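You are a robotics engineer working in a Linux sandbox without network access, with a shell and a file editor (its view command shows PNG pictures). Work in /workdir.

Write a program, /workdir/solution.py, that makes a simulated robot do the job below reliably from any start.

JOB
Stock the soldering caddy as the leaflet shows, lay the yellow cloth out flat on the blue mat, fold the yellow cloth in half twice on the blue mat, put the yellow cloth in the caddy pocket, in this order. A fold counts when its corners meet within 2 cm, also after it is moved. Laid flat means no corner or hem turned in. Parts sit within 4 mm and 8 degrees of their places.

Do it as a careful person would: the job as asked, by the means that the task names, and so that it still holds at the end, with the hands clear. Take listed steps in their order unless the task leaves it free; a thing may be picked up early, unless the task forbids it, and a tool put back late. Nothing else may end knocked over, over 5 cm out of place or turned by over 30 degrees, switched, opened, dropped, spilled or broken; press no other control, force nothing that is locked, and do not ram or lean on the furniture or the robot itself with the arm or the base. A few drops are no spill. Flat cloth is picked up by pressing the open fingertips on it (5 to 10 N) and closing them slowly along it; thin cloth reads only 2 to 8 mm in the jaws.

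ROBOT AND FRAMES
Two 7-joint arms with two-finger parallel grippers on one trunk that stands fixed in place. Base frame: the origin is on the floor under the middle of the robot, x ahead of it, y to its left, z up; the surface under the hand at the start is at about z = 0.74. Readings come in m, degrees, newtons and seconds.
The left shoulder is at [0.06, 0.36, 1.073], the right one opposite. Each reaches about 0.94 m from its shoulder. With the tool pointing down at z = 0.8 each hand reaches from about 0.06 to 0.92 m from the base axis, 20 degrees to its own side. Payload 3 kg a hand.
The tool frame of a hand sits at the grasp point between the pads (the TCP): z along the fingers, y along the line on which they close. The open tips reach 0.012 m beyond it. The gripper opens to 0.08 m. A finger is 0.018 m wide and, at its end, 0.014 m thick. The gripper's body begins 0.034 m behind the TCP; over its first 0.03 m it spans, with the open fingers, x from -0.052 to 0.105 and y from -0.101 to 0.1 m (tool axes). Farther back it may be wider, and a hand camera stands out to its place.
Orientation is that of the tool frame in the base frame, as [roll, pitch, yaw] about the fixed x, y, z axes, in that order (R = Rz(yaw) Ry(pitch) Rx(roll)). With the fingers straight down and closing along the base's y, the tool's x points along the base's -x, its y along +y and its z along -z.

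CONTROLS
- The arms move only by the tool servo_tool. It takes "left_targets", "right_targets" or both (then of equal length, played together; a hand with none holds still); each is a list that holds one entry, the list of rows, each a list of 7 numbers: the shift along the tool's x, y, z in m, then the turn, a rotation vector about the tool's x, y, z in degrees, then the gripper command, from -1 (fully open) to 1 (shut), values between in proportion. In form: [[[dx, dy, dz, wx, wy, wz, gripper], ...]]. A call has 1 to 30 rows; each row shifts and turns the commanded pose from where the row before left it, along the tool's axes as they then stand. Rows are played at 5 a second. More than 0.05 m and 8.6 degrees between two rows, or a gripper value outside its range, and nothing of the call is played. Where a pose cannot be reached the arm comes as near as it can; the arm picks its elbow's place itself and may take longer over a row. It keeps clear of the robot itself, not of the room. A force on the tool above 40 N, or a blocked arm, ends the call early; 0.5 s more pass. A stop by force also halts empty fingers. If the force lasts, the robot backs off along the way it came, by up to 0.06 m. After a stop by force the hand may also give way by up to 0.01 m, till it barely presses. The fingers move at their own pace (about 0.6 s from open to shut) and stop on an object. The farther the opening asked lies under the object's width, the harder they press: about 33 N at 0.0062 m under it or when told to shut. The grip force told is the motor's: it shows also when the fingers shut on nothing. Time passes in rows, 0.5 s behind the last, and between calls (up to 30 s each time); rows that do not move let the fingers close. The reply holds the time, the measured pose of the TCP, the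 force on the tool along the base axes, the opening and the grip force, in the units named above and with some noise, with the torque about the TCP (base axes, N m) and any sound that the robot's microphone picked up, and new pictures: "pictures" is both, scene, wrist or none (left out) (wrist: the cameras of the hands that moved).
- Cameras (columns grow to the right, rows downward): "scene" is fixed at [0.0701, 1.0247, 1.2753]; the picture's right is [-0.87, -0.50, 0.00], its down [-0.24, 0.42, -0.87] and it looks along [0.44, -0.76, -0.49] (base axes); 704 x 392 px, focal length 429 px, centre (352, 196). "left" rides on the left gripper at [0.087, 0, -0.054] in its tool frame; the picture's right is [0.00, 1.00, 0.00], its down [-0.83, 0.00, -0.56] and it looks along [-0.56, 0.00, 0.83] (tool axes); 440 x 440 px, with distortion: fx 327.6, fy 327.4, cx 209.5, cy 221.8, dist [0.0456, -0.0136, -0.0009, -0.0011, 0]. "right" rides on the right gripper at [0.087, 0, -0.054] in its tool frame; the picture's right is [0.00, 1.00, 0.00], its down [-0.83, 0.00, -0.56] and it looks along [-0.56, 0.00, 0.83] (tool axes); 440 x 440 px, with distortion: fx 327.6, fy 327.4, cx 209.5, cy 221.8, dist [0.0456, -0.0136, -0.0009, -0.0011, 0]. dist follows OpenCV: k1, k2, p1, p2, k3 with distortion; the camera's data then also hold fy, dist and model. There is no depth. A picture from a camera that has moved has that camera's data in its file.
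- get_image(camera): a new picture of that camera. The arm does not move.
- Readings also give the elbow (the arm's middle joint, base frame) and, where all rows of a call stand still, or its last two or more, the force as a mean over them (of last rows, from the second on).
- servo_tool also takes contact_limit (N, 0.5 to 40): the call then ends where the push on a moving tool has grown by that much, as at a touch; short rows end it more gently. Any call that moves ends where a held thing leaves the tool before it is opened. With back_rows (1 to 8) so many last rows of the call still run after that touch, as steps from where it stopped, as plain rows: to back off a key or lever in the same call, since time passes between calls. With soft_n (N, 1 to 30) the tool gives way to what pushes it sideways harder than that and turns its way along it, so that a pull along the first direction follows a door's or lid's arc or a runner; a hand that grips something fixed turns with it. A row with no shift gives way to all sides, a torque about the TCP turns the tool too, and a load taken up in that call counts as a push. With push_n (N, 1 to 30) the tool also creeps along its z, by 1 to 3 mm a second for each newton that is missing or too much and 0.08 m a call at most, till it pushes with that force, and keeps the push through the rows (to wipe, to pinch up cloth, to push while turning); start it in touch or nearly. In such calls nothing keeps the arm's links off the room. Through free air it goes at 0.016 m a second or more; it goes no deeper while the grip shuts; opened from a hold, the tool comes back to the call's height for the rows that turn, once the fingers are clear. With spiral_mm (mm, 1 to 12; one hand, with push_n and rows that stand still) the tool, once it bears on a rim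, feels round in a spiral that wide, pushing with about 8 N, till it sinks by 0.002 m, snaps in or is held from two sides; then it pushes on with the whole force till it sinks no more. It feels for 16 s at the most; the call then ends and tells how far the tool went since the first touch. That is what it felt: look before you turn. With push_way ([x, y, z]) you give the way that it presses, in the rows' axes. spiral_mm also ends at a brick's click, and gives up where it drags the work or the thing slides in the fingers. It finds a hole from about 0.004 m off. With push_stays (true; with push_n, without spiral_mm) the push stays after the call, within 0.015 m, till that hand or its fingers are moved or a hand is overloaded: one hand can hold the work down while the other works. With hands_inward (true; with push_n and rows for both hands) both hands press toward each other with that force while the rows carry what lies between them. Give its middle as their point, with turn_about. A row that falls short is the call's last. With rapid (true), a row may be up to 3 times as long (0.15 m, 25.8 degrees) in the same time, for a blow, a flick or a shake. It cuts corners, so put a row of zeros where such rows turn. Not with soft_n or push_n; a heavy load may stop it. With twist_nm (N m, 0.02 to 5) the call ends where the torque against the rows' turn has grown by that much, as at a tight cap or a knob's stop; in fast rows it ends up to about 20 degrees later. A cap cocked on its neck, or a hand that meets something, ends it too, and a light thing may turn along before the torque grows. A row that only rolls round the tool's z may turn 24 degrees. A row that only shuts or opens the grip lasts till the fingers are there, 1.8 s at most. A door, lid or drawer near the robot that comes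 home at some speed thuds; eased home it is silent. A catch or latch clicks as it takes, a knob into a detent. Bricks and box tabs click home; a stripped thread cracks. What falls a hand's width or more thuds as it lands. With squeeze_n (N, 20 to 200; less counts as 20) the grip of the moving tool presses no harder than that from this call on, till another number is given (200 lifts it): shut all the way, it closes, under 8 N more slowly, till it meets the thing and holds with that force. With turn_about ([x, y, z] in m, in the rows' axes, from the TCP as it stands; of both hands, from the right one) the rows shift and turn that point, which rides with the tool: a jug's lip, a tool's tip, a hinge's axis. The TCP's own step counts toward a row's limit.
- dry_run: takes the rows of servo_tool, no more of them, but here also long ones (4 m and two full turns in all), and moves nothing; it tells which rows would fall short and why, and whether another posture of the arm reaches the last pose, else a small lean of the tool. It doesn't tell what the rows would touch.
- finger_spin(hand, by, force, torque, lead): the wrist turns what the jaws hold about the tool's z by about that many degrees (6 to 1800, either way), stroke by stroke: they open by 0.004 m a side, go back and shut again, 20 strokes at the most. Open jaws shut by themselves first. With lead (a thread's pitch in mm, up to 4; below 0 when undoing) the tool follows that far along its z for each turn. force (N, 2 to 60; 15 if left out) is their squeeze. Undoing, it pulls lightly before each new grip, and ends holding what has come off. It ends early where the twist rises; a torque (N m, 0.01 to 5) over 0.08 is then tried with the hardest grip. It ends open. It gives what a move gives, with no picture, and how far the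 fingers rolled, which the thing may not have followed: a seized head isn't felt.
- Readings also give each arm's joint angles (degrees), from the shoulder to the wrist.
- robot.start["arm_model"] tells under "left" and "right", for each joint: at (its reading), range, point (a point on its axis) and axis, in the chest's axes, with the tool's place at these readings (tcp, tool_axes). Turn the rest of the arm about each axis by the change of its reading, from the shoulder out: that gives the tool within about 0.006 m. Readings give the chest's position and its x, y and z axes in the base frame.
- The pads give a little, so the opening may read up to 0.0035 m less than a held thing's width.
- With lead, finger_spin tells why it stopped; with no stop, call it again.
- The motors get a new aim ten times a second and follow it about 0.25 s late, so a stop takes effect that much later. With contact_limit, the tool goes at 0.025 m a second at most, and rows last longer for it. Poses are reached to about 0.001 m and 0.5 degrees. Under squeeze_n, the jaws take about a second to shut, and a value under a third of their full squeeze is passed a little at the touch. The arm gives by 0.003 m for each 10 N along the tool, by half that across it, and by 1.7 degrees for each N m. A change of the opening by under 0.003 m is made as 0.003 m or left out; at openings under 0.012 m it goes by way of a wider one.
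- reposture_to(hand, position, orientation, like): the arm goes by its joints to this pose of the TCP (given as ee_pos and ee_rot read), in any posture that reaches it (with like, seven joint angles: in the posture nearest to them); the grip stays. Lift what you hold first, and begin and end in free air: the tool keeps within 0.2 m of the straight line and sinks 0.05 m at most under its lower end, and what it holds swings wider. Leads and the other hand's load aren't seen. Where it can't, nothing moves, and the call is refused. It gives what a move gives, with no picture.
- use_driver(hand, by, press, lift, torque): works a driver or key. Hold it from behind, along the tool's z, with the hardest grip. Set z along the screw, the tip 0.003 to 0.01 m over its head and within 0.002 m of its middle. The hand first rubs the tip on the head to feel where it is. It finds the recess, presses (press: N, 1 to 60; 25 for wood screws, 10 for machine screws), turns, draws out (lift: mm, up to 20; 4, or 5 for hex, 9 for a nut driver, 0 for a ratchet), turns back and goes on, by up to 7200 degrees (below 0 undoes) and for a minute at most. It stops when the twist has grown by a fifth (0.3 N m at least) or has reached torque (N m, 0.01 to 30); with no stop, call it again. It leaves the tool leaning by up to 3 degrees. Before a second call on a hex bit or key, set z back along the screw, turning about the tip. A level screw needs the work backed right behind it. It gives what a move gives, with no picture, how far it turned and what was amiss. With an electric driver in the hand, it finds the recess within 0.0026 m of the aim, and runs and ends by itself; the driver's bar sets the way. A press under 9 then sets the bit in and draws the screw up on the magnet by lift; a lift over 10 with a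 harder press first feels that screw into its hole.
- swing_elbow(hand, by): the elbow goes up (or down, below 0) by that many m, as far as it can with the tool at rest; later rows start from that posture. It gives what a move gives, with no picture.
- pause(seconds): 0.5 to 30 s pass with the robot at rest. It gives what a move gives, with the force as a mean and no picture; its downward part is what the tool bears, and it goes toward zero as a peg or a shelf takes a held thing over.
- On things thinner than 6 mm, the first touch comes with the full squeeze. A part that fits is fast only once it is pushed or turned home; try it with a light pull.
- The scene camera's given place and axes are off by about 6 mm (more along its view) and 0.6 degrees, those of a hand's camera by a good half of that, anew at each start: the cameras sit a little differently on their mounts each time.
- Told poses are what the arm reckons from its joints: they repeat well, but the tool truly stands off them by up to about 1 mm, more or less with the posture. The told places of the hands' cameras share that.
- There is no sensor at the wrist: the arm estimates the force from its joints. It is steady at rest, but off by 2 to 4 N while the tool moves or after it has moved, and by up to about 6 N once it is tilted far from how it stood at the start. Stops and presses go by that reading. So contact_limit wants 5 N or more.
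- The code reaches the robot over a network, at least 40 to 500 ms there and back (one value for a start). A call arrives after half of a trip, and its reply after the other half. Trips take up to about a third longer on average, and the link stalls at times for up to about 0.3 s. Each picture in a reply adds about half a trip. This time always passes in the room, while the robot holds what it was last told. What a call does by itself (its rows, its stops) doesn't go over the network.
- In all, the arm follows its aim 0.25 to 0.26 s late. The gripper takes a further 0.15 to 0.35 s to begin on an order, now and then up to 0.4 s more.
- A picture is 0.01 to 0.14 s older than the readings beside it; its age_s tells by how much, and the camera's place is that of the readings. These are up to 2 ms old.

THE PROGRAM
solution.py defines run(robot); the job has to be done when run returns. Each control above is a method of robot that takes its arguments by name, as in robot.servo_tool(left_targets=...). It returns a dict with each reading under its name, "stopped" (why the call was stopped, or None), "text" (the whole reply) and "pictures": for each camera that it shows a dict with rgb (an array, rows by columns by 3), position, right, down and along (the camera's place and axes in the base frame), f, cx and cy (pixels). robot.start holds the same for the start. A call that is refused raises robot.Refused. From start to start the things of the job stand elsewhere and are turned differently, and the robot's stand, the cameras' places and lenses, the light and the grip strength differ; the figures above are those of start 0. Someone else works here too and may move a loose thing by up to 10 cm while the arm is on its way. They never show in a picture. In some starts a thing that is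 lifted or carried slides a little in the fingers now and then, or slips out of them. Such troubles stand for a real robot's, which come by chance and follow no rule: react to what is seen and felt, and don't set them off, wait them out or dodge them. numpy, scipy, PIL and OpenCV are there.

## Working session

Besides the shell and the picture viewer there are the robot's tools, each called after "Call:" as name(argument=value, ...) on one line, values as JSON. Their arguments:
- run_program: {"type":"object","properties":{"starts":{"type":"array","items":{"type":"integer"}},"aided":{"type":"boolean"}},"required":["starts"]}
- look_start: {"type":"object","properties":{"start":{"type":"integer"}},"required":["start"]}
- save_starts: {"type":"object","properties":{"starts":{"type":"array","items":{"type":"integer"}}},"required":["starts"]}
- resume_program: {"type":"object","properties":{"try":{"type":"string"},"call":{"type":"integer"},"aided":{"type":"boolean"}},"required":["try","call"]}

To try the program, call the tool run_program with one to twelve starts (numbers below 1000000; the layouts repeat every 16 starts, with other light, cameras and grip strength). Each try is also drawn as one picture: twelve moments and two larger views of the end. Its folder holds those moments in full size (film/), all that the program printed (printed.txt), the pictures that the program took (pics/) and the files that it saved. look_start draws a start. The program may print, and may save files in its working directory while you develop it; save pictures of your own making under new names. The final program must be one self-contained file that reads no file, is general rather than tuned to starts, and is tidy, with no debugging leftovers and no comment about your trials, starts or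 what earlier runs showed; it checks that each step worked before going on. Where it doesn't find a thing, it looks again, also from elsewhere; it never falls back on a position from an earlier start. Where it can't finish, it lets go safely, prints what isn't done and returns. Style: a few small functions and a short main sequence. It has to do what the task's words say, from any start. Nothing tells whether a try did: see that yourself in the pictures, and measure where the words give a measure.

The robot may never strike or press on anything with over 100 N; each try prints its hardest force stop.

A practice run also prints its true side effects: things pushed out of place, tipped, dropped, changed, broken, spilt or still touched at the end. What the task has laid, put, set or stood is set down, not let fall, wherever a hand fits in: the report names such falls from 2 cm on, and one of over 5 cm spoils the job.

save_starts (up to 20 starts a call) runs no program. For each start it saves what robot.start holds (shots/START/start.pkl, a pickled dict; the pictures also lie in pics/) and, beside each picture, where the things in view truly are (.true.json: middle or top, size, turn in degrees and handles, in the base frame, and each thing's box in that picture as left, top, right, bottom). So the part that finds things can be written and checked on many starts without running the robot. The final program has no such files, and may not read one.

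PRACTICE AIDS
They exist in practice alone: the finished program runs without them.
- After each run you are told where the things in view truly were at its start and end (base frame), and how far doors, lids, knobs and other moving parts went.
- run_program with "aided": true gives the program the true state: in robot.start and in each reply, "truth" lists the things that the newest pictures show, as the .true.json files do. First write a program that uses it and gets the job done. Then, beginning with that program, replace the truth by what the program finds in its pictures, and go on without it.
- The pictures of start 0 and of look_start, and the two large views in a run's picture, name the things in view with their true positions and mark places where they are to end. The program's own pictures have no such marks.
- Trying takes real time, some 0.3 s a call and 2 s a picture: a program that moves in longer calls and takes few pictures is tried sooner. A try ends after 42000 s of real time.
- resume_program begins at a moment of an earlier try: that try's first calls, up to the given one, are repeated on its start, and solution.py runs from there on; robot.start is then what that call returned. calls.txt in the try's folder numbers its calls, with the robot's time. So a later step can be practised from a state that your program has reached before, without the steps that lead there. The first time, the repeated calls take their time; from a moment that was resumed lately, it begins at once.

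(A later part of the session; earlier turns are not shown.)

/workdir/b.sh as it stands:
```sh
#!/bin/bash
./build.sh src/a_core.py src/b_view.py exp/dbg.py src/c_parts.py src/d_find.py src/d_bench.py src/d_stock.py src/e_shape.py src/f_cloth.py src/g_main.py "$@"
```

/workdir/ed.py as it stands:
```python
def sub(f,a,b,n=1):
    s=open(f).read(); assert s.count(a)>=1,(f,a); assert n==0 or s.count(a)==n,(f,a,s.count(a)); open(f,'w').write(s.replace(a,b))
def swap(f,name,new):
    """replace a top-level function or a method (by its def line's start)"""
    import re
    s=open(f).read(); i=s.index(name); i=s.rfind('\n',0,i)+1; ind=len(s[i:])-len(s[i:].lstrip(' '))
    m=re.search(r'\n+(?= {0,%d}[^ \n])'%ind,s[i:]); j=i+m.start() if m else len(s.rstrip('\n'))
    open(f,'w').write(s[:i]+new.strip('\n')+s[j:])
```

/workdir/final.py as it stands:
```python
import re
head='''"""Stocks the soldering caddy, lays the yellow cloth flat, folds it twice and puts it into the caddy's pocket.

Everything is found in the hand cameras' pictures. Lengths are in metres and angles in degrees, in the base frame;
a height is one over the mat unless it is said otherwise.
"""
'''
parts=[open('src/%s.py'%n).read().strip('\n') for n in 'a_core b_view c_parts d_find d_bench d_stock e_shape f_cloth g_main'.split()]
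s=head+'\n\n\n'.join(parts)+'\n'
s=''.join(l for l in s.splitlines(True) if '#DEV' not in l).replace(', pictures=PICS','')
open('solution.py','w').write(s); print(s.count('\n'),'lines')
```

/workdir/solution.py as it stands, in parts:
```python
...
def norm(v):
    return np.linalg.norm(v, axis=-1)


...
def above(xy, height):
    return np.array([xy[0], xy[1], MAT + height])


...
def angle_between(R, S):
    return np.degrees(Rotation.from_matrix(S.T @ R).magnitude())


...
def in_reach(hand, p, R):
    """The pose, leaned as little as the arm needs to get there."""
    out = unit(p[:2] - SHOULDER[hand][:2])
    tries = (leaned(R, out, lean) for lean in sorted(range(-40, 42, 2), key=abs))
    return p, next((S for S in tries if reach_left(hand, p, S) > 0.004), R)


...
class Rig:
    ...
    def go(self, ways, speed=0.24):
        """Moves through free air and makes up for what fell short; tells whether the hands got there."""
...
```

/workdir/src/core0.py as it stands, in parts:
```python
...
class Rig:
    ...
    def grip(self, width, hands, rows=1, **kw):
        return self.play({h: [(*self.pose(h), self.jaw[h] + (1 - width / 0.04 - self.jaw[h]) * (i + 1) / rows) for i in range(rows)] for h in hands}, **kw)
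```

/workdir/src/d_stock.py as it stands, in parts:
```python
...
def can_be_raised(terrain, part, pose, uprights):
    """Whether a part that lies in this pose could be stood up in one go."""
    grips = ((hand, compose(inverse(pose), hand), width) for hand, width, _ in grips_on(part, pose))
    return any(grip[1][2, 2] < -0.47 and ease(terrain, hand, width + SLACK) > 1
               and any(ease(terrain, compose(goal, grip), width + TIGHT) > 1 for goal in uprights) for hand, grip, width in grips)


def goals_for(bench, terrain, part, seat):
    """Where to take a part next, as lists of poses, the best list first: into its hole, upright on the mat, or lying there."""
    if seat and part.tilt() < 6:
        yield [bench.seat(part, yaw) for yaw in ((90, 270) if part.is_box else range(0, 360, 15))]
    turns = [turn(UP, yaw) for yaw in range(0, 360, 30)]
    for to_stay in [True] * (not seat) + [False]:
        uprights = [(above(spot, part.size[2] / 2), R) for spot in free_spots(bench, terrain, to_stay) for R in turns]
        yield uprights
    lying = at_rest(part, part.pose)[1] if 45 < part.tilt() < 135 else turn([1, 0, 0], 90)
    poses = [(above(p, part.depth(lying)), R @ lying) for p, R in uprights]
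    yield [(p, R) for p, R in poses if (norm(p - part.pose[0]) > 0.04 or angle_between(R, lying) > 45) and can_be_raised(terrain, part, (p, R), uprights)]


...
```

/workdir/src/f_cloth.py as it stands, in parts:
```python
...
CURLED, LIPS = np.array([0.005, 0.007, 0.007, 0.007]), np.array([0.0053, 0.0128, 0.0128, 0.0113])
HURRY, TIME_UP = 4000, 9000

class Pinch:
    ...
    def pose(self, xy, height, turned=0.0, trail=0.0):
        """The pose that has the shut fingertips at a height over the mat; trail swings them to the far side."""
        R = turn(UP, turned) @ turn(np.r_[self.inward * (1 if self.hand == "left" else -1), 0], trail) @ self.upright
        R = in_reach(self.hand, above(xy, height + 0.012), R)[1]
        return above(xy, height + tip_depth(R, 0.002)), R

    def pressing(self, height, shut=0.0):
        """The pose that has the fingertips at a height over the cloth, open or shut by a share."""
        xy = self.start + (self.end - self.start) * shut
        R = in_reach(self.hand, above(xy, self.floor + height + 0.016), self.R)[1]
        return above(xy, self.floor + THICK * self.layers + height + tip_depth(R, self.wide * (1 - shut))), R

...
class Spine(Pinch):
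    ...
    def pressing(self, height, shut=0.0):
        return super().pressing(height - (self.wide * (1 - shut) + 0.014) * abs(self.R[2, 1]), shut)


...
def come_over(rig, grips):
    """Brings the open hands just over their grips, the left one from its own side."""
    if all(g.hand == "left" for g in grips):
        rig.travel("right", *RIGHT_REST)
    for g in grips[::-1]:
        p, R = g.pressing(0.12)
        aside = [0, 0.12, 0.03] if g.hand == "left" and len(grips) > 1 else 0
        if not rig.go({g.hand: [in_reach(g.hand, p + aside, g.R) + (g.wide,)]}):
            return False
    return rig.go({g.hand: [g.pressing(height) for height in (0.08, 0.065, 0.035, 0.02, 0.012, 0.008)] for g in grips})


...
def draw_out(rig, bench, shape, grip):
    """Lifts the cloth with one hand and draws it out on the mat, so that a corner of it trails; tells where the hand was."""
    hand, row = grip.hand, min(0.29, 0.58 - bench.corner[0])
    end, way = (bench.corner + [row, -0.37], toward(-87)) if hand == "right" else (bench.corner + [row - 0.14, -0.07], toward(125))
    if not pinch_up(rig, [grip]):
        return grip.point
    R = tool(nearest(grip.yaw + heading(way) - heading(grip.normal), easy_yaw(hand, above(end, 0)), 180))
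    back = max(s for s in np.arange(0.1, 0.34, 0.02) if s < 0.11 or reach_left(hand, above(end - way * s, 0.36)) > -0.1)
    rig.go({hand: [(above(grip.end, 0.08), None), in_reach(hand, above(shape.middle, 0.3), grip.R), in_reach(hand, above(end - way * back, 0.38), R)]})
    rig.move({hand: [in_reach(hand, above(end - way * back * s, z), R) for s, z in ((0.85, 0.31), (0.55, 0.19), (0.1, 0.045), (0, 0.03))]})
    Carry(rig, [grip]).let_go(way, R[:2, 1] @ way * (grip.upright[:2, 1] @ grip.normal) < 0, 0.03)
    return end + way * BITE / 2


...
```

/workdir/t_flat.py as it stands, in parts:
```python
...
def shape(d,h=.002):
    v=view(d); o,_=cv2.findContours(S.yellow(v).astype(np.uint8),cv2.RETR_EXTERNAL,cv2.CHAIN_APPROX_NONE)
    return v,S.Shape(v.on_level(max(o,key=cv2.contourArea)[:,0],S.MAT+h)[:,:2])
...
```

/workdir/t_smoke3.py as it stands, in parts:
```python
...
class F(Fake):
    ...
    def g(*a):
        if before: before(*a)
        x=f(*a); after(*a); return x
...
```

```bash
cd /workdir && cat > /tmp/e.py <<'EOF'
from ed import *
f='src/f_cloth.py'
sub(f,'HURRY, TIME_UP = 4000, 9000','HURRY, TIME_UP = 4000, 7500')
sub(f,'        p, R = g.pressing(0.12)\n','        p = g.pressing(0.12)[0]\n')
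sub(f,'''    rig.go({hand: [(above(grip.end, 0.08), None), in_reach(hand, above(shape.middle, 0.3), grip.R), in_reach(hand, above(end - way * back, 0.38), R)]})
''','''    hanging = [in_reach(hand, above(shape.middle, 0.3), grip.R), in_reach(hand, above(end - way * back, 0.38), R)]
    rig.go({hand: [(above(grip.end, 0.08), None)] + hanging})
''')
sub('src/d_stock.py','''    yield [(p, R) for p, R in poses if (norm(p - part.pose[0]) > 0.04 or angle_between(R, lying) > 45) and can_be_raised(terrain, part, (p, R), uprights)]
''','''    poses = [(p, R) for p, R in poses if norm(p - part.pose[0]) > 0.04 or angle_between(R, lying) > 45]
    yield [pose for pose in poses if can_be_raised(terrain, part, pose, uprights)]
''')
EOF
PYTHONPATH=. python3 /tmp/e.py && python3 final.py && python3 lint.py && grep -n "#" solution.py | cut -c1-170 && cat t_smoke3.py | sed -n 36,80p | cut -c1-220 && (time timeout 400 python3 t_smoke3.py 641 2>&1 | tail -12 | cut -c1-200)
```

```text
1979 lines
unused globals []
unused methods []
unused attrs set()
twice []
long []
dev ['log(', 'log('] False
33:# ---------------------------------------------------------------- geometry
178:# ---------------------------------------------------------------- moving
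308:# ---------------------------------------------------------------- seeing
426:# ---------------------------------------------------------------- the parts and the caddy
526:# ---------------------------------------------------------------- finding the parts
675:# ---------------------------------------------------------------- the bench
769:# ---------------------------------------------------------------- stocking: looking
867:# ---------------------------------------------------------------- stocking: planning
982:# ---------------------------------------------------------------- stocking: moving a part
1137:# ---------------------------------------------------------------- the cloth: its shape
1288:# ---------------------------------------------------------------- the cloth: taking it and laying it
1590:# ---------------------------------------------------------------- the cloth: where to lay it
1675:# ---------------------------------------------------------------- the cloth: laying it flat
1782:# Stages of bending a hem over and back: how far the hands have gone, how high they are, and how far their tips trail.
1862:# ---------------------------------------------------------------- the cloth: folding it
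1864:# Stages of laying the cloth down: how far the hands are ahead of the hems' place, how high, and how far their tips trail.
1959:# ---------------------------------------------------------------- the job
def mb(rig):
    b=S.Bench(c,S.leaflet_parts(),[rig.view('left')]); b.grey=np.array([90.,90,90]); b.free=FREE.copy(); b.note=lambda v:v; return b
S.meet_bench=mb
def st(rig,b):
    for p in b.parts: p.pose=b.seat(p,90)
    rig.travel('left',S.above(c[0],.3),S.tool(-60)); rig.travel('right',*S.RIGHT_REST)
    TER.append(S.Terrain(b,b.solids(),10))
S.stock=st; S.STOCK=1; S.T_END=900
def wrap(name,after,before=None):
    f=getattr(S,name)
    def g(*a):
        if before: before(*a)
        x=f(*a); after(*a); return x
    setattr(S,name,g)
loose=lambda *a: setc(*[C+[.2,-.2]+np.array([[.1,.14],[.1,-.14],[-.1,-.05],[-.12,.14]])]*2)
wrap('sweep',loose); wrap('fetch_back',loose)
wrap('spread',lambda rig,sh,place,*a: setc(*[S.corners_of(*place[0],.295,.295)]*2,.74+rng.choice([.003,.013,.018],4)))
wrap('uncurl',lambda *a: setc(W['poly'],W['poly'],np.where(rng.random(4)<.3,.743,W['z'])))
def draped(rig,grips,hem,way,*a):
    if grips[-1].layers==1: u=S.across(way); k=S.corners_of(hem+way*.07,u,.295,.145)
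    else: k=S.corners_of(hem+way*.07,way,.146,.146)
    setc(k,k)
N=[0]
def pk(rig,b,g,c):
    N[0]+=1; k=S.corners_of(b.pocket,S.toward(2),.147+.03*(N[0]==1),.147); setc(k,k)
wrap('lay_in_pocket',pk); wrap('drape',draped)
_w=S.Rig.width
S.Rig.width=lambda s,h: .0018 if 'uncurl' in [f[3] for f in inspect.stack()[1:5]] and s.opening[h]<.001 else _w(s,h)
_t=S.take_by_faces
S.take_by_faces=lambda rig,grips: [g for g in _t(rig,grips) if rng.random()>(float(os.environ.get('MISS',.2)) if isinstance(g,S.Lip) else .1)]
S.run(r); print(ST,r.calls,r.n['t'],{k:np.round(np.array(v)*1000).astype(int).tolist() for k,v in ROOM.items()})
if DEV: print('\n'.join(l[:170] for l in open('/tmp/off/log.txt').read().split('\n') if l.startswith(('HEIGHTS','  gate','Trace','  File','  KEPT')) or 'Error' in l or len(sys.argv)>2)[-1500:])
641 415 1148.9 {'look_at_cloth': [34, 60, 12], 'sweep': [25, 312, 144], 'spread': [13, 142, 17], 'corner_heights': [168, 424, 128], 'uncurl': [7, 147, 54], 'pinch_up': [12, 78, 109], 'drape': [22, 86,
real	0m9.564s
user	0m9.374s
sys	0m0.300s
```

```bash
cd /workdir && cp solution.py final_v1.py
```

```text
(no output)
```

Call:
run_program(starts=[900,901,902,903,904,905,906,907,908,909,910,911])

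```text
start 900: the program ran to its end; ended at 6127 s after 2379 calls; force stops 10, the hardest at 72 N; side effects: none; picture: runs/057_start900/film.png
truly, at the start (base frame, m): cleaner bottle middle [0.534, 0.547, 0.76], turned -11.0 degrees; flux bottle middle [0.585, 0.339, 0.78], turned -31.0 degrees; solder paste jar middle [0.469, 0.436, 0.772], turned -90.0 degrees; solder tube middle [0.491, 0.521, 0.75], turned 180.0 degrees; tip tinner pot middle [0.376, 0.491, 0.762], turned 155.0 degrees; solder mask bottle middle [0.308, 0.431, 0.786], turned -23.0 degrees; swab box middle [0.26, 0.534, 0.761], turned -48.0 degrees; braid box middle [0.28, 0.377, 0.772], turned 175.0 degrees; yellow cloth middle [0.441, -0.191, 0.756], its own corners [[0.527, -0.11, 0.743], [0.511, -0.207, 0.741], [0.411, -0.234, 0.741], [0.356, -0.118, 0.751]], 32% lying open; blue mat top [0.645, 0.145, 0.74], turned 90.0 degrees; caddy pocket top [0.435, 0.091, 0.754], turned -90.0 degrees; soldering caddy middle [0.435, 0.154, 0.761], turned -90.0 degrees; caddy board middle [0.435, 0.22, 0.75], turned -90.0 degrees; caddy leaflet middle [0.772, 0.101, 0.873], turned -106.0 degrees
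truly, at the end (base frame, m): cleaner bottle middle [0.513, 0.287, 0.8], turned -36.0 degrees; flux bottle middle [0.461, 0.224, 0.794], turned -31.0 degrees; solder paste jar middle [0.361, 0.224, 0.776], turned -60.0 degrees; solder tube middle [0.461, 0.287, 0.793], turned 45.0 degrees; tip tinner pot middle [0.36, 0.286, 0.771], turned 169.0 degrees; solder mask bottle middle [0.412, 0.287, 0.79], turned 51.0 degrees; swab box middle [0.514, 0.226, 0.792], turned -90.0 degrees; braid box middle [0.413, 0.224, 0.78], turned 91.0 degrees; yellow cloth middle [0.436, 0.088, 0.76], its own corners [[0.498, 0.152, 0.756], [0.5, 0.164, 0.771], [0.512, 0.159, 0.762], [0.499, 0.145, 0.759]], 27% lying open; blue mat top [0.645, 0.145, 0.74], turned 90.0 degrees; caddy pocket top [0.436, 0.092, 0.754], turned -90.0 degrees; soldering caddy middle [0.435, 0.155, 0.761], turned -90.0 degrees; caddy board middle [0.435, 0.22, 0.75], turned -90.0 degrees; caddy leaflet middle [0.82, 0.095, 0.873], turned -94.0 degrees
truly, parts that move: brown carton left wall turns from 90 (shut) to 0 (open) degrees: 2 at the start, 2 to 2 on the way, 2 at the end; brown carton left top flap turns from 90 (shut) to 0 (open) degrees: 0 at the start, 0 to 0 on the way, 0 at the end; brown carton left bottom flap turns from 90 (shut) to 0 (open) degrees: 0 at the start, 0 to 0 on the way, 0 at the end; brown carton front top flap turns from 90 (shut) to 0 (open) degrees: 0 at the start, 0 to 0 on the way, 0 at the end

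start 901: the program ran to its end; ended at 1261 s after 542 calls; force stops 0; side effects: none; picture: runs/057_start901/film.png
truly, at the start (base frame, m): cleaner bottle middle [0.585, 0.415, 0.796], turned -73.0 degrees; flux bottle middle [0.634, 0.287, 0.78], turned 59.0 degrees; solder paste jar middle [0.483, 0.384, 0.772], turned -107.0 degrees; solder tube middle [0.386, 0.319, 0.789], turned -96.0 degrees; tip tinner pot middle [0.334, 0.278, 0.763], turned -179.0 degrees; solder mask bottle middle [0.54, 0.324, 0.786], turned -116.0 degrees; swab box middle [0.38, 0.496, 0.761], turned 19.0 degrees; braid box middle [0.356, 0.384, 0.776], turned -178.0 degrees; yellow cloth middle [0.423, -0.243, 0.759], its own corners [[0.526, -0.217, 0.741], [0.47, -0.289, 0.741], [0.378, -0.267, 0.741], [0.434, -0.158, 0.785]], 27% lying open; blue mat top [0.695, 0.095, 0.74], turned 90.0 degrees; caddy pocket top [0.485, 0.041, 0.754], turned -90.0 degrees; soldering caddy middle [0.485, 0.104, 0.761], turned -90.0 degrees; caddy board middle [0.485, 0.17, 0.75], turned -90.0 degrees; caddy leaflet middle [0.821, 0.151, 0.873], turned -99.0 degrees
truly, at the end (base frame, m): cleaner bottle middle [0.562, 0.235, 0.8], turned -74.0 degrees; flux bottle middle [0.511, 0.173, 0.794], turned 59.0 degrees; solder paste jar middle [0.411, 0.175, 0.776], turned -77.0 degrees; solder tube middle [0.511, 0.236, 0.793], turned -96.0 degrees; tip tinner pot middle [0.41, 0.236, 0.771], turned -179.0 degrees; solder mask bottle middle [0.463, 0.236, 0.79], turned -71.0 degrees; swab box middle [0.562, 0.173, 0.792], turned -90.0 degrees; braid box middle [0.462, 0.174, 0.78], turned -90.0 degrees; yellow cloth middle [0.484, 0.034, 0.758], its own corners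 [[0.56, 0.099, 0.764], [0.559, 0.099, 0.762], [0.558, 0.098, 0.76], [0.549, 0.098, 0.755]], 26% lying open; blue mat top [0.695, 0.095, 0.74], turned 90.0 degrees; caddy pocket top [0.485, 0.041, 0.754], turned -90.0 degrees; soldering caddy middle [0.485, 0.104, 0.761], turned -90.0 degrees; caddy board middle [0.485, 0.17, 0.75], turned -90.0 degrees; caddy leaflet middle [0.821, 0.151, 0.873], turned -99.0 degrees
truly, parts that move: brown carton left bottom flap turns from 90 (shut) to 0 (open) degrees: 0 at the start, 0 to 0 on the way, 0 at the end; brown carton left wall turns from 90 (shut) to 0 (open) degrees: 2 at the start, 2 to 2 on the way, 2 at the end; brown carton left top flap turns from 90 (shut) to 0 (open) degrees: 0 at the start, 0 to 0 on the way, 0 at the end

start 902: the program ran to its end; ended at 1424 s after 602 calls; force stops 0; side effects: none; picture: runs/057_start902/film.png
truly, at the start (base frame, m): cleaner bottle middle [0.718, 0.423, 0.76], turned -42.0 degrees; flux bottle middle [0.688, 0.24, 0.78], turned 131.0 degrees; solder paste jar middle [0.372, 0.405, 0.757], turned -141.0 degrees; solder tube middle [0.61, 0.346, 0.789], turned 146.0 degrees; tip tinner pot middle [0.572, 0.274, 0.767], turned 154.0 degrees; solder mask bottle middle [0.484, 0.261, 0.786], turned -13.0 degrees; swab box middle [0.529, 0.35, 0.788], turned -70.0 degrees; braid box middle [0.476, 0.35, 0.776], turned -70.0 degrees; yellow cloth middle [0.498, -0.24, 0.76], its own corners [[0.6, -0.233, 0.742], [0.534, -0.287, 0.741], [0.444, -0.23, 0.741], [0.542, -0.165, 0.749]], 24% lying open; blue mat top [0.745, 0.045, 0.74], turned 90.0 degrees; caddy pocket top [0.535, -0.009, 0.754], turned -90.0 degrees; soldering caddy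 middle [0.535, 0.054, 0.761], turned -90.0 degrees; caddy board middle [0.535, 0.12, 0.75], turned -90.0 degrees; caddy leaflet middle [0.87, 0.009, 0.873], turned -92.0 degrees
truly, at the end (base frame, m): cleaner bottle middle [0.613, 0.186, 0.8], turned -131.0 degrees; flux bottle middle [0.562, 0.123, 0.794], turned -79.0 degrees; solder paste jar middle [0.462, 0.124, 0.776], turned 33.0 degrees; solder tube middle [0.561, 0.186, 0.793], turned 146.0 degrees; tip tinner pot middle [0.46, 0.186, 0.771], turned -161.0 degrees; solder mask bottle middle [0.512, 0.185, 0.79], turned 62.0 degrees; swab box middle [0.613, 0.123, 0.792], turned -90.0 degrees; braid box middle [0.512, 0.123, 0.78], turned -90.0 degrees; yellow cloth middle [0.538, -0.019, 0.76], its own corners [[0.613, 0.047, 0.756], [0.61, 0.036, 0.755], [0.614, 0.042, 0.765], [0.618, 0.045, 0.76]], 26% lying open; blue mat top [0.745, 0.045, 0.74], turned 90.0 degrees; caddy pocket top [0.535, -0.009, 0.754], turned -90.0 degrees; soldering caddy middle [0.535, 0.054, 0.761], turned -90.0 degrees; caddy board middle [0.535, 0.12, 0.75], turned -90.0 degrees; caddy leaflet middle [0.87, 0.009, 0.873], turned -92.0 degrees
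truly, parts that move: brown carton left bottom flap turns from 90 (shut) to 0 (open) degrees: 0 at the start, 0 to 0 on the way, 0 at the end; brown carton left wall turns from 90 (shut) to 0 (open) degrees: 2 at the start, 2 to 2 on the way, 2 at the end; brown carton front bottom flap turns from 90 (shut) to 0 (open) degrees: 0 at the start, 0 to 0 on the way, 0 at the end; brown carton left top flap turns from 90 (shut) to 0 (open) degrees: 0 at the start, 0 to 0 on the way, 0 at the end

start 903: the program ran to its end; ended at 7509 s after 2772 calls; force stops 0; side effects: none; picture: runs/057_start903/film.png
truly, at the start (base frame, m): cleaner bottle middle [0.609, 0.383, 0.796], turned 0.0 degrees; flux bottle middle [0.635, 0.264, 0.78], turned -74.0 degrees; solder paste jar middle [0.462, 0.419, 0.772], turned -36.0 degrees; solder tube middle [0.504, 0.303, 0.789], turned 1.0 degrees; tip tinner pot middle [0.452, 0.328, 0.767], turned -155.0 degrees; solder mask bottle middle [0.297, 0.262, 0.752], turned 92.0 degrees; swab box middle [0.401, 0.405, 0.788], turned 99.0 degrees; braid box middle [0.37, 0.355, 0.776], turned -12.0 degrees; yellow cloth middle [0.539, -0.231, 0.759], its own corners [[0.642, -0.227, 0.755], [0.581, -0.29, 0.741], [0.487, -0.235, 0.741], [0.551, -0.141, 0.741]], 25% lying open; blue mat top [0.695, 0.095, 0.74], turned 90.0 degrees; caddy pocket top [0.485, 0.041, 0.754], turned -90.0 degrees; soldering caddy middle [0.485, 0.104, 0.761], turned -90.0 degrees; caddy board middle [0.485, 0.17, 0.75], turned -90.0 degrees; caddy leaflet middle [0.812, 0.009, 0.873], turned -83.0 degrees
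truly, at the end (base frame, m): swab box middle [0.561, 0.173, 0.792], turned 90.0 degrees; yellow cloth middle [0.422, -0.297, 0.746], its own corners [[0.456, -0.111, 0.747], [0.547, -0.39, 0.745], [0.425, -0.47, 0.741], [0.44, -0.177, 0.746]], 56% lying open; blue mat top [0.695, 0.095, 0.74], turned 90.0 degrees; caddy pocket top [0.484, 0.04, 0.754], turned -90.0 degrees; soldering caddy middle [0.484, 0.103, 0.761], turned -90.0 degrees; caddy board middle [0.485, 0.17, 0.75], turned -90.0 degrees
truly, parts that move: brown carton left top flap turns from 90 (shut) to 0 (open) degrees: 0 at the start, 0 to 0 on the way, 0 at the end; brown carton left wall turns from 90 (shut) to 0 (open) degrees: 2 at the start, 2 to 2 on the way, 2 at the end; brown carton front top flap turns from 90 (shut) to 0 (open) degrees: 0 at the start, 0 to 0 on the way, 0 at the end; brown carton left bottom flap turns from 90 (shut) to 0 (open) degrees: 0 at the start, 0 to 0 on the way, 0 at the end
Not done: laying out, folding and stowing the cloth (the time ran out before the cloth was folded neatly).

start 904: the program ran to its end; ended at 6972 s after 2663 calls; force stops 1, the hardest at 64 N; side effects: none; picture: runs/057_start904/film.png
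truly, at the start (base frame, m): cleaner bottle middle [0.539, 0.45, 0.796], turned 8.0 degrees; flux bottle middle [0.589, 0.323, 0.78], turned 11.0 degrees; solder paste jar middle [0.375, 0.45, 0.772], turned 70.0 degrees; solder tube middle [0.449, 0.485, 0.779], turned -25.0 degrees; tip tinner pot middle [0.49, 0.373, 0.767], turned -20.0 degrees; solder mask bottle middle [0.256, 0.371, 0.752], turned -89.0 degrees; swab box middle [0.391, 0.367, 0.788], turned 5.0 degrees; braid box middle [0.262, 0.426, 0.749], turned 95.0 degrees; yellow cloth middle [0.496, -0.202, 0.757], its own corners [[0.587, -0.156, 0.749], [0.549, -0.227, 0.741], [0.441, -0.249, 0.741], [0.394, -0.144, 0.741]], 25% lying open; blue mat top [0.645, 0.145, 0.74], turned 90.0 degrees; caddy pocket top [0.435, 0.091, 0.754], turned -90.0 degrees; caddy leaflet middle [0.751, 0.06, 0.873], turned -98.0 degrees; soldering caddy middle [0.435, 0.154, 0.761], turned -90.0 degrees; caddy board middle [0.435, 0.22, 0.75], turned -90.0 degrees
truly, at the end (base frame, m): cleaner bottle middle [0.511, 0.286, 0.8], turned 9.0 degrees; flux bottle middle [0.46, 0.224, 0.794], turned 11.0 degrees; solder paste jar middle [0.36, 0.223, 0.776], turned 96.0 degrees; solder tube middle [0.46, 0.286, 0.793], turned -25.0 degrees; tip tinner pot middle [0.359, 0.286, 0.771], turned -65.0 degrees; solder mask bottle middle [0.412, 0.286, 0.79], turned -19.0 degrees; swab box middle [0.512, 0.223, 0.792], turned 90.0 degrees; braid box middle [0.412, 0.223, 0.78], turned 91.0 degrees; yellow cloth middle [0.44, 0.09, 0.759], its own corners [[0.508, 0.159, 0.764], [0.486, 0.136, 0.761], [0.507, 0.155, 0.755], [0.475, 0.157, 0.78]], 26% lying open; blue mat top [0.645, 0.145, 0.74], turned 90.0 degrees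; caddy pocket top [0.435, 0.091, 0.754], turned -90.0 degrees; soldering caddy middle [0.434, 0.154, 0.761], turned -90.0 degrees; caddy board middle [0.435, 0.22, 0.75], turned -90.0 degrees; caddy leaflet middle [0.751, 0.06, 0.873], turned -98.0 degrees
truly, parts that move: brown carton left wall turns from 90 (shut) to 0 (open) degrees: 2 at the start, 2 to 2 on the way, 2 at the end; brown carton left top flap turns from 90 (shut) to 0 (open) degrees: 0 at the start, 0 to 0 on the way, 0 at the end; brown carton left bottom flap turns from 90 (shut) to 0 (open) degrees: 0 at the start, 0 to 0 on the way, 0 at the end; brown carton front top flap turns from 90 (shut) to 0 (open) degrees: 0 at the start, 0 to 0 on the way, 0 at the end

start 905: the program ran to its end; ended at 1307 s after 606 calls; force stops 1, the hardest at 48 N; side effects: none; picture: runs/057_start905/film.png
truly, at the start (base frame, m): cleaner bottle middle [0.607, 0.485, 0.76], turned -1.0 degrees; flux bottle middle [0.635, 0.283, 0.78], turned -162.0 degrees; solder paste jar middle [0.546, 0.367, 0.772], turned -179.0 degrees; solder tube middle [0.528, 0.412, 0.789], turned -63.0 degrees; tip tinner pot middle [0.453, 0.418, 0.767], turned 157.0 degrees; solder mask bottle middle [0.315, 0.461, 0.752], turned -105.0 degrees; swab box middle [0.391, 0.386, 0.788], turned -90.0 degrees; braid box middle [0.311, 0.389, 0.749], turned 65.0 degrees; yellow cloth middle [0.54, -0.257, 0.757], its own corners [[0.653, -0.233, 0.741], [0.584, -0.3, 0.741], [0.447, -0.271, 0.744], [0.565, -0.203, 0.764]], 26% lying open; blue mat top [0.695, 0.095, 0.74], turned 90.0 degrees; caddy pocket top [0.485, 0.041, 0.754], turned -90.0 degrees; soldering caddy middle [0.485, 0.104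, 0.761], turned -90.0 degrees; caddy board middle [0.485, 0.17, 0.75], turned -90.0 degrees; caddy leaflet middle [0.805, 0.22, 0.873], turned -83.0 degrees
truly, at the end (base frame, m): cleaner bottle middle [0.563, 0.236, 0.8], turned -56.0 degrees; flux bottle middle [0.512, 0.174, 0.794], turned -179.0 degrees; solder paste jar middle [0.412, 0.174, 0.776], turned 121.0 degrees; solder tube middle [0.511, 0.235, 0.793], turned -63.0 degrees; tip tinner pot middle [0.412, 0.236, 0.771], turned 157.0 degrees; solder mask bottle middle [0.464, 0.236, 0.79], turned -85.0 degrees; swab box middle [0.563, 0.174, 0.792], turned -90.0 degrees; braid box middle [0.464, 0.174, 0.78], turned 90.0 degrees; yellow cloth middle [0.493, 0.04, 0.758], its own corners [[0.561, 0.105, 0.764], [0.562, 0.112, 0.766], [0.56, 0.112, 0.756], [0.558, 0.108, 0.755]], 26% lying open; blue mat top [0.695, 0.095, 0.74], turned 90.0 degrees; caddy pocket top [0.485, 0.041, 0.754], turned -90.0 degrees; soldering caddy middle [0.485, 0.104, 0.761], turned -90.0 degrees; caddy board middle [0.485, 0.17, 0.75], turned -90.0 degrees; caddy leaflet middle [0.805, 0.22, 0.873], turned -83.0 degrees
truly, parts that move: brown carton left bottom flap turns from 90 (shut) to 0 (open) degrees: 0 at the start, 0 to 0 on the way, 0 at the end; brown carton left wall turns from 90 (shut) to 0 (open) degrees: 2 at the start, 2 to 2 on the way, 2 at the end; brown carton left top flap turns from 90 (shut) to 0 (open) degrees: 0 at the start, 0 to 0 on the way, 0 at the end

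start 906: the program ran to its end; ended at 3826 s after 1483 calls; force stops 3, the hardest at 51 N; side effects: none; picture: runs/057_start906/film.png
truly, at the start (base frame, m): cleaner bottle middle [0.579, 0.349, 0.796], turned -91.0 degrees; flux bottle middle [0.681, 0.302, 0.754], turned -89.0 degrees; solder paste jar middle [0.512, 0.286, 0.772], turned -163.0 degrees; solder tube middle [0.527, 0.421, 0.75], turned 0.0 degrees; tip tinner pot middle [0.332, 0.237, 0.763], turned 77.0 degrees; solder mask bottle middle [0.303, 0.314, 0.752], turned -90.0 degrees; swab box middle [0.42, 0.268, 0.788], turned -129.0 degrees; braid box middle [0.471, 0.389, 0.766], turned -160.0 degrees; yellow cloth middle [0.463, -0.244, 0.758], its own corners [[0.574, -0.269, 0.743], [0.504, -0.306, 0.741], [0.412, -0.228, 0.741], [0.5, -0.182, 0.761]], 28% lying open; blue mat top [0.695, 0.045, 0.74], turned 90.0 degrees; caddy pocket top [0.485, -0.009, 0.754], turned -90.0 degrees; soldering caddy middle [0.485, 0.054, 0.761], turned -90.0 degrees; caddy board middle [0.485, 0.12, 0.75], turned -90.0 degrees; caddy leaflet middle [0.807, 0.129, 0.873], turned -93.0 degrees
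truly, at the end (base frame, m): cleaner bottle middle [0.563, 0.186, 0.8], turned -91.0 degrees; flux bottle middle [0.511, 0.124, 0.794], turned -169.0 degrees; solder paste jar middle [0.412, 0.125, 0.776], turned 137.0 degrees; solder tube middle [0.512, 0.186, 0.793], turned -41.0 degrees; tip tinner pot middle [0.412, 0.187, 0.771], turned 78.0 degrees; solder mask bottle middle [0.463, 0.187, 0.79], turned -134.0 degrees; swab box middle [0.563, 0.124, 0.792], turned -90.0 degrees; braid box middle [0.463, 0.124, 0.78], turned -90.0 degrees; yellow cloth middle [0.488, -0.012, 0.759], its own corners [[0.56, 0.054, 0.755], [0.558, 0.054, 0.774], [0.558, 0.054, 0.775], [0.544, 0.047, 0.755]], 25% lying open; blue mat top [0.695, 0.045, 0.74], turned 90.0 degrees; caddy pocket top [0.485, -0.009, 0.754], turned -90.0 degrees; soldering caddy middle [0.485, 0.054, 0.761], turned -90.0 degrees; caddy board middle [0.485, 0.12, 0.75], turned -90.0 degrees; caddy leaflet middle [0.808, 0.13, 0.873], turned -93.0 degrees
truly, parts that move: brown carton left bottom flap turns from 90 (shut) to 0 (open) degrees: 0 at the start, 0 to 0 on the way, 0 at the end; brown carton left wall turns from 90 (shut) to 0 (open) degrees: 2 at the start, 2 to 2 on the way, 2 at the end; brown carton left top flap turns from 90 (shut) to 0 (open) degrees: 0 at the start, 0 to 0 on the way, 0 at the end

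start 907: the program ran to its end; ended at 2503 s after 1954 calls; force stops 0; side effects: none; picture: runs/057_start907/film.png
truly, at the start (base frame, m): cleaner bottle middle [0.631, 0.436, 0.796], turned -90.0 degrees; flux bottle middle [0.69, 0.359, 0.78], turned -88.0 degrees; solder paste jar middle [0.58, 0.371, 0.772], turned -48.0 degrees; solder tube middle [0.55, 0.483, 0.779], turned 134.0 degrees; tip tinner pot middle [0.501, 0.413, 0.767], turned -70.0 degrees; solder mask bottle middle [0.352, 0.442, 0.752], turned -89.0 degrees; swab box middle [0.447, 0.486, 0.778], turned -11.0 degrees; braid box middle [0.38, 0.337, 0.772], turned 28.0 degrees; yellow cloth middle [0.539, -0.233, 0.762], its own corners [[0.631, -0.21, 0.741], [0.572, -0.283, 0.741], [0.487, -0.229, 0.743], [0.583, -0.169, 0.744]], 20% lying open; blue mat top [0.745, 0.145, 0.74], turned 90.0 degrees; caddy pocket top [0.535, 0.091, 0.754], turned -90.0 degrees; soldering caddy middle [0.535, 0.154, 0.761], turned -90.0 degrees; caddy board middle [0.535, 0.22, 0.75], turned -90.0 degrees; caddy leaflet middle [0.837, 0.224, 0.873], turned -91.0 degrees
truly, at the end (base frame, m): cleaner bottle middle [0.614, 0.286, 0.8], turned -90.0 degrees; flux bottle middle [0.561, 0.225, 0.794], turned -87.0 degrees; solder paste jar middle [0.655, 0.53, 0.762], turned -44.0 degrees; solder tube middle [0.562, 0.286, 0.793], turned 134.0 degrees; tip tinner pot middle [0.573, 0.669, 0.757], turned 51.0 degrees; solder mask bottle middle [0.636, 0.61, 0.776], turned 3.0 degrees; swab box middle [0.613, 0.224, 0.792], turned 90.0 degrees; braid box middle [0.404, 0.318, 0.766], turned 44.0 degrees; yellow cloth middle [0.539, -0.233, 0.762], its own corners [[0.631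, -0.21, 0.741], [0.572, -0.283, 0.741], [0.487, -0.229, 0.743], [0.583, -0.169, 0.744]], 20% lying open; blue mat top [0.745, 0.145, 0.74], turned 90.0 degrees; caddy pocket top [0.535, 0.091, 0.754], turned -90.0 degrees; caddy leaflet middle [0.837, 0.224, 0.873], turned -91.0 degrees; soldering caddy middle [0.535, 0.154, 0.761], turned -90.0 degrees; caddy board middle [0.535, 0.22, 0.75], turned -90.0 degrees; brown carton left bottom flap middle [0.435, -0.72, 0.748], turned to 0.0 degrees (shut 90.0, open 0.0); logger box middle [0.475, -0.56, 0.76], turned -87.0 degrees
truly, parts that move: brown carton left top flap turns from 90 (shut) to 0 (open) degrees: 0 at the start, 0 to 0 on the way, 0 at the end; brown carton left bottom flap turns from 90 (shut) to 0 (open) degrees: 0 at the start, 0 to 0 on the way, 0 at the end
Not done: stocking the caddy; laying out, folding and stowing the cloth (not in the caddy: braid box, mask bottle, tinner pot, paste jar).

start 908: the program ran to its end; ended at 2570 s after 1154 calls; force stops 4, the hardest at 52 N; side effects: none; picture: runs/057_start908/film.png
truly, at the start (base frame, m): cleaner bottle middle [0.518, 0.394, 0.796], turned 92.0 degrees; flux bottle middle [0.674, 0.236, 0.76], turned 77.0 degrees; solder paste jar middle [0.454, 0.368, 0.772], turned 30.0 degrees; solder tube middle [0.339, 0.251, 0.779], turned -178.0 degrees; tip tinner pot middle [0.448, 0.439, 0.763], turned -122.0 degrees; solder mask bottle middle [0.303, 0.368, 0.752], turned 90.0 degrees; swab box middle [0.357, 0.487, 0.752], turned -13.0 degrees; braid box middle [0.391, 0.32, 0.776], turned -90.0 degrees; yellow cloth middle [0.419, -0.246, 0.758], its own corners [[0.525, -0.221, 0.741], [0.464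, -0.294, 0.741], [0.392, -0.264, 0.741], [0.363, -0.153, 0.741]], 29% lying open; blue mat top [0.695, 0.095, 0.74], turned 90.0 degrees; caddy pocket top [0.485, 0.041, 0.754], turned -90.0 degrees; caddy leaflet middle [0.8, 0.062, 0.873], turned -90.0 degrees; soldering caddy middle [0.485, 0.104, 0.761], turned -90.0 degrees; caddy board middle [0.485, 0.17, 0.75], turned -90.0 degrees
truly, at the end (base frame, m): cleaner bottle middle [0.563, 0.236, 0.8], turned 92.0 degrees; flux bottle middle [0.511, 0.174, 0.794], turned -56.0 degrees; solder paste jar middle [0.412, 0.174, 0.776], turned 16.0 degrees; solder tube middle [0.511, 0.237, 0.793], turned -146.0 degrees; tip tinner pot middle [0.412, 0.236, 0.771], turned -120.0 degrees; solder mask bottle middle [0.463, 0.237, 0.79], turned 160.0 degrees; swab box middle [0.564, 0.173, 0.792], turned -90.0 degrees; braid box middle [0.463, 0.175, 0.78], turned -90.0 degrees; yellow cloth middle [0.484, 0.035, 0.76], its own corners [[0.561, 0.102, 0.761], [0.555, 0.09, 0.755], [0.562, 0.096, 0.763], [0.563, 0.099, 0.761]], 26% lying open; blue mat top [0.695, 0.095, 0.74], turned 90.0 degrees; caddy pocket top [0.485, 0.041, 0.754], turned -90.0 degrees; soldering caddy middle [0.485, 0.104, 0.761], turned -90.0 degrees; caddy board middle [0.485, 0.17, 0.75], turned -90.0 degrees; caddy leaflet middle [0.8, 0.062, 0.873], turned -90.0 degrees
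truly, parts that move: brown carton left wall turns from 90 (shut) to 0 (open) degrees: 2 at the start, 2 to 2 on the way, 2 at the end; brown carton left top flap turns from 90 (shut) to 0 (open) degrees: 0 at the start, 0 to 0 on the way, 0 at the end; brown carton left bottom flap turns from 90 (shut) to 0 (open) degrees: 0 at the start, 0 to 0 on the way, 0 at the end

start 909: the program ran to its end; ended at 4137 s after 1617 calls; force stops 1, the hardest at 40 N; side effects: none; picture: runs/057_start909/film.png
truly, at the start (base frame, m): cleaner bottle middle [0.745, 0.403, 0.76], turned 88.0 degrees; flux bottle middle [0.685, 0.239, 0.78], turned 94.0 degrees; solder paste jar middle [0.537, 0.326, 0.772], turned -156.0 degrees; solder tube middle [0.42, 0.435, 0.779], turned 99.0 degrees; tip tinner pot middle [0.505, 0.386, 0.767], turned -90.0 degrees; solder mask bottle middle [0.614, 0.414, 0.786], turned 162.0 degrees; swab box middle [0.432, 0.38, 0.788], turned -47.0 degrees; braid box middle [0.441, 0.32, 0.776], turned -90.0 degrees; yellow cloth middle [0.567, -0.191, 0.759], its own corners [[0.673, -0.179, 0.741], [0.602, -0.247, 0.741], [0.518, -0.182, 0.741], [0.623, -0.124, 0.755]], 27% lying open; blue mat top [0.745, 0.095, 0.74], turned 90.0 degrees; caddy pocket top [0.535, 0.041, 0.754], turned -90.0 degrees; soldering caddy middle [0.535, 0.104, 0.761], turned -90.0 degrees; caddy board middle [0.535, 0.17, 0.75], turned -90.0 degrees; caddy leaflet middle [0.871, 0.167, 0.873], turned -91.0 degrees
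truly, at the end (base frame, m): cleaner bottle middle [0.612, 0.237, 0.8], turned 94.0 degrees; flux bottle middle [0.561, 0.175, 0.794], turned 109.0 degrees; solder paste jar middle [0.461, 0.175, 0.776], turned 143.0 degrees; solder tube middle [0.561, 0.237, 0.793], turned 114.0 degrees; tip tinner pot middle [0.46, 0.237, 0.771], turned -90.0 degrees; solder mask bottle middle [0.513, 0.236, 0.79], turned -168.0 degrees; swab box middle [0.612, 0.175, 0.792], turned -90.0 degrees; braid box middle [0.512, 0.174, 0.78], turned -90.0 degrees; yellow cloth middle [0.543, 0.039, 0.759], its own corners [[0.615, 0.111, 0.765], [0.613, 0.103, 0.755], [0.61, 0.105, 0.755], [0.612, 0.103, 0.773]], 27% lying open; blue mat top [0.745, 0.095, 0.74], turned 90.0 degrees; caddy pocket top [0.535, 0.041, 0.754], turned -90.0 degrees; soldering caddy middle [0.535, 0.104, 0.761], turned -90.0 degrees; caddy board middle [0.535, 0.17, 0.75], turned -90.0 degrees; caddy leaflet middle [0.871, 0.167, 0.873], turned -91.0 degrees
truly, parts that move: brown carton left bottom flap turns from 90 (shut) to 0 (open) degrees: 0 at the start, 0 to 0 on the way, 0 at the end; brown carton left wall turns from 90 (shut) to 0 (open) degrees: 2 at the start, 2 to 2 on the way, 2 at the end; brown carton front bottom flap turns from 90 (shut) to 0 (open) degrees: 0 at the start, 0 to 0 on the way, 0 at the end; brown carton left top flap turns from 90 (shut) to 0 (open) degrees: 0 at the start, 0 to 0 on the way, 0 at the end

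start 910: the program ran to its end; ended at 1554 s after 681 calls; force stops 0; side effects: none; picture: runs/057_start910/film.png
truly, at the start (base frame, m): cleaner bottle middle [0.376, 0.403, 0.796], turned -142.0 degrees; flux bottle middle [0.642, 0.275, 0.78], turned 120.0 degrees; solder paste jar middle [0.519, 0.438, 0.762], turned 63.0 degrees; solder tube middle [0.448, 0.368, 0.789], turned -150.0 degrees; tip tinner pot middle [0.452, 0.418, 0.767], turned 3.0 degrees; solder mask bottle middle [0.494, 0.3, 0.786], turned -26.0 degrees; swab box middle [0.516, 0.369, 0.788], turned -131.0 degrees; braid box middle [0.384, 0.342, 0.776], turned -2.0 degrees; yellow cloth middle [0.504, -0.246, 0.759], its own corners [[0.6, -0.207, 0.745], [0.559, -0.28, 0.741], [0.42, -0.276, 0.741], [0.468, -0.162, 0.753]], 25% lying open; blue mat top [0.695, 0.095, 0.74], turned 90.0 degrees; caddy pocket top [0.485, 0.041, 0.754], turned -90.0 degrees; soldering caddy middle [0.485, 0.104, 0.761], turned -90.0 degrees; caddy board middle [0.485, 0.17, 0.75], turned -90.0 degrees; caddy leaflet middle [0.809, 0.185, 0.873], turned -88.0 degrees
truly, at the end (base frame, m): cleaner bottle middle [0.563, 0.235, 0.8], turned -141.0 degrees; flux bottle middle [0.511, 0.174, 0.794], turned 106.0 degrees; solder paste jar middle [0.411, 0.174, 0.776], turned 93.0 degrees; solder tube middle [0.511, 0.237, 0.793], turned -149.0 degrees; tip tinner pot middle [0.41, 0.236, 0.771], turned 3.0 degrees; solder mask bottle middle [0.462, 0.235, 0.79], turned -10.0 degrees; swab box middle [0.563, 0.175, 0.792], turned -90.0 degrees; braid box middle [0.462, 0.173, 0.78], turned 90.0 degrees; yellow cloth middle [0.492, 0.041, 0.758], its own corners [[0.553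, 0.115, 0.755], [0.558, 0.117, 0.757], [0.561, 0.114, 0.758], [0.553, 0.113, 0.76]], 27% lying open; blue mat top [0.695, 0.095, 0.74], turned 90.0 degrees; caddy pocket top [0.485, 0.041, 0.754], turned -90.0 degrees; soldering caddy middle [0.485, 0.104, 0.761], turned -90.0 degrees; caddy board middle [0.485, 0.17, 0.75], turned -90.0 degrees; caddy leaflet middle [0.809, 0.185, 0.873], turned -88.0 degrees
truly, parts that move: brown carton left bottom flap turns from 90 (shut) to 0 (open) degrees: 0 at the start, 0 to 0 on the way, 0 at the end; brown carton left wall turns from 90 (shut) to 0 (open) degrees: 2 at the start, 2 to 2 on the way, 2 at the end; brown carton front bottom flap turns from 90 (shut) to 0 (open) degrees: 0 at the start, 0 to 0 on the way, 0 at the end; brown carton left top flap turns from 90 (shut) to 0 (open) degrees: 0 at the start, 0 to 0 on the way, 0 at the end; brown carton front top flap turns from 90 (shut) to 0 (open) degrees: 0 at the start, 0 to 0 on the way, 0 at the end

start 911: the program ran to its end; ended at 797 s after 390 calls; force stops 0; side effects: none; picture: runs/057_start911/film.png
truly, at the start (base frame, m): cleaner bottle middle [0.528, 0.49, 0.76], turned -178.0 degrees; flux bottle middle [0.613, 0.294, 0.78], turned -179.0 degrees; solder paste jar middle [0.462, 0.368, 0.772], turned -2.0 degrees; solder tube middle [0.469, 0.32, 0.789], turned -90.0 degrees; tip tinner pot middle [0.405, 0.386, 0.767], turned -90.0 degrees; solder mask bottle middle [0.252, 0.348, 0.752], turned 90.0 degrees; swab box middle [0.3, 0.476, 0.752], turned 47.0 degrees; braid box middle [0.341, 0.32, 0.776], turned -90.0 degrees; yellow cloth middle [0.385, -0.214, 0.756], its own corners [[0.501, -0.205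, 0.743], [0.434, -0.26, 0.741], [0.289, -0.224, 0.741], [0.328, -0.104, 0.741]], 31% lying open; blue mat top [0.645, 0.095, 0.74], turned 90.0 degrees; caddy pocket top [0.435, 0.041, 0.754], turned -90.0 degrees; caddy leaflet middle [0.758, 0.18, 0.873], turned -86.0 degrees; soldering caddy middle [0.435, 0.104, 0.761], turned -90.0 degrees; caddy board middle [0.435, 0.17, 0.75], turned -90.0 degrees
truly, at the end (base frame, m): cleaner bottle middle [0.514, 0.237, 0.8], turned -101.0 degrees; flux bottle middle [0.461, 0.174, 0.794], turned -179.0 degrees; solder paste jar middle [0.361, 0.174, 0.776], turned -62.0 degrees; solder tube middle [0.462, 0.235, 0.793], turned -89.0 degrees; tip tinner pot middle [0.362, 0.236, 0.771], turned -90.0 degrees; solder mask bottle middle [0.414, 0.237, 0.79], turned -36.0 degrees; swab box middle [0.514, 0.173, 0.792], turned 90.0 degrees; braid box middle [0.414, 0.175, 0.78], turned -90.0 degrees; yellow cloth middle [0.437, 0.032, 0.759], its own corners [[0.516, 0.094, 0.757], [0.51, 0.086, 0.755], [0.516, 0.094, 0.762], [0.516, 0.092, 0.759]], 25% lying open; blue mat top [0.645, 0.095, 0.74], turned 90.0 degrees; caddy pocket top [0.436, 0.041, 0.754], turned -90.0 degrees; soldering caddy middle [0.436, 0.104, 0.761], turned -90.0 degrees; caddy board middle [0.435, 0.17, 0.75], turned -90.0 degrees; caddy leaflet middle [0.758, 0.18, 0.873], turned -86.0 degrees
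truly, parts that move: brown carton left wall turns from 90 (shut) to 0 (open) degrees: 2 at the start, 2 to 2 on the way, 2 at the end; brown carton left top flap turns from 90 (shut) to 0 (open) degrees: 0 at the start, 0 to 0 on the way, 0 at the end; brown carton left bottom flap turns from 90 (shut) to 0 (open) degrees: 0 at the start, 0 to 0 on the way, 0 at the end
```

```bash
cd /workdir
ls runs/057_start903 runs/057_start903/pics | head -12; ls runs/057_start903/pics | wc -l; ls runs/057_start903/pics | tail -4; ls runs/057_start907/pics | wc -l; sed -n '1500,1560p' runs/057_start907/calls.txt | awk '{printf "%s:%s ", $2, substr($4,1,5)}'; echo; cat mp.py | head -20
```

```text
runs/057_start903:
calls.txt
film
film.png
pics
printed.txt
solution.py

runs/057_start903/pics:
000_left.json
000_left.png
000_right.json
724
967_right.json
967_right.png
984_right.json
984_right.png
1316
2103.8:get_i 2104.6:dry_r 2106.2:servo 2106.3:get_i 2108.0:servo 2108.1:get_i 2108.9:dry_r 2110.5:servo 2110.6:get_i 2112.3:servo 2112.4:get_i 2113.3:dry_r 2114.9:servo 2115.0:get_i 2116.7:servo 2116.8:get_i 2117.6:dry_r 2119.2:servo 2119.3:get_i 2121.1:servo 2121.1:get_i 2122.0:dry_r 2123.6:servo 2123.7:get_i 2125.5:servo 2125.6:get_i 2126.4:dry_r 2128.1:servo 2128.2:get_i 2130.0:servo 2130.1:get_i 2131.0:dry_r 2132.6:servo 2132.7:get_i 2134.4:servo 2134.5:get_i 2135.3:dry_r 2136.9:servo 2137.0:get_i 2138.7:servo 2138.8:get_i 2139.7:dry_r 2141.3:servo 2141.4:get_i 2143.2:servo 2143.3:get_i 2144.1:dry_r 2145.7:servo 2145.8:get_i 2147.6:servo 2147.7:get_i 2148.6:dry_r 2150.1:servo 2150.2:get_i 2152.0:servo 2152.1:get_i 2152.9:dry_r 2154.5:servo 2154.6:get_i 2156.3:servo 2156.4:get_i 
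#!/usr/bin/env python3
# mp.py cols scale crop(y0:y1 or -) RUN:name,name ...   names like 125r, or -3l (3rd picture of that camera from the end)
import sys,glob,cv2,numpy as np,os
cols=int(sys.argv[1]); sc=float(sys.argv[2]); y0,y1=(0,440) if sys.argv[3]=='-' else map(int,sys.argv[3].split(':')); ims=[]
for a in sys.argv[4:]:
    r,names=a.split(':'); run=sorted(glob.glob('runs/'+r.replace('_','_start')+'*'))[0]
    for n in names.split(','):
        cam={'l':'left','r':'right'}[n[-1]]; k=int(n[:-1]); f=sorted(glob.glob(f'{run}/pics/*_{cam}.png'))[k] if k<0 else f'{run}/pics/{k:03d}_{cam}.png'
        im=cv2.imread(f)[::-1,::-1][y0:y1]; im=cv2.resize(im,None,fx=sc,fy=sc,interpolation=cv2.INTER_AREA if sc<1 else cv2.INTER_CUBIC)
        cv2.putText(im,run[-3:]+':'+os.path.basename(f)[:5],(3,im.shape[0]-5),0,.45,(0,0,255),1); ims.append(im)
while len(ims)%cols: ims.append(ims[0]*0)
cv2.imwrite('v/m.png',np.vstack([np.hstack(ims[i:i+cols]) for i in range(0,len(ims),cols)]))
```

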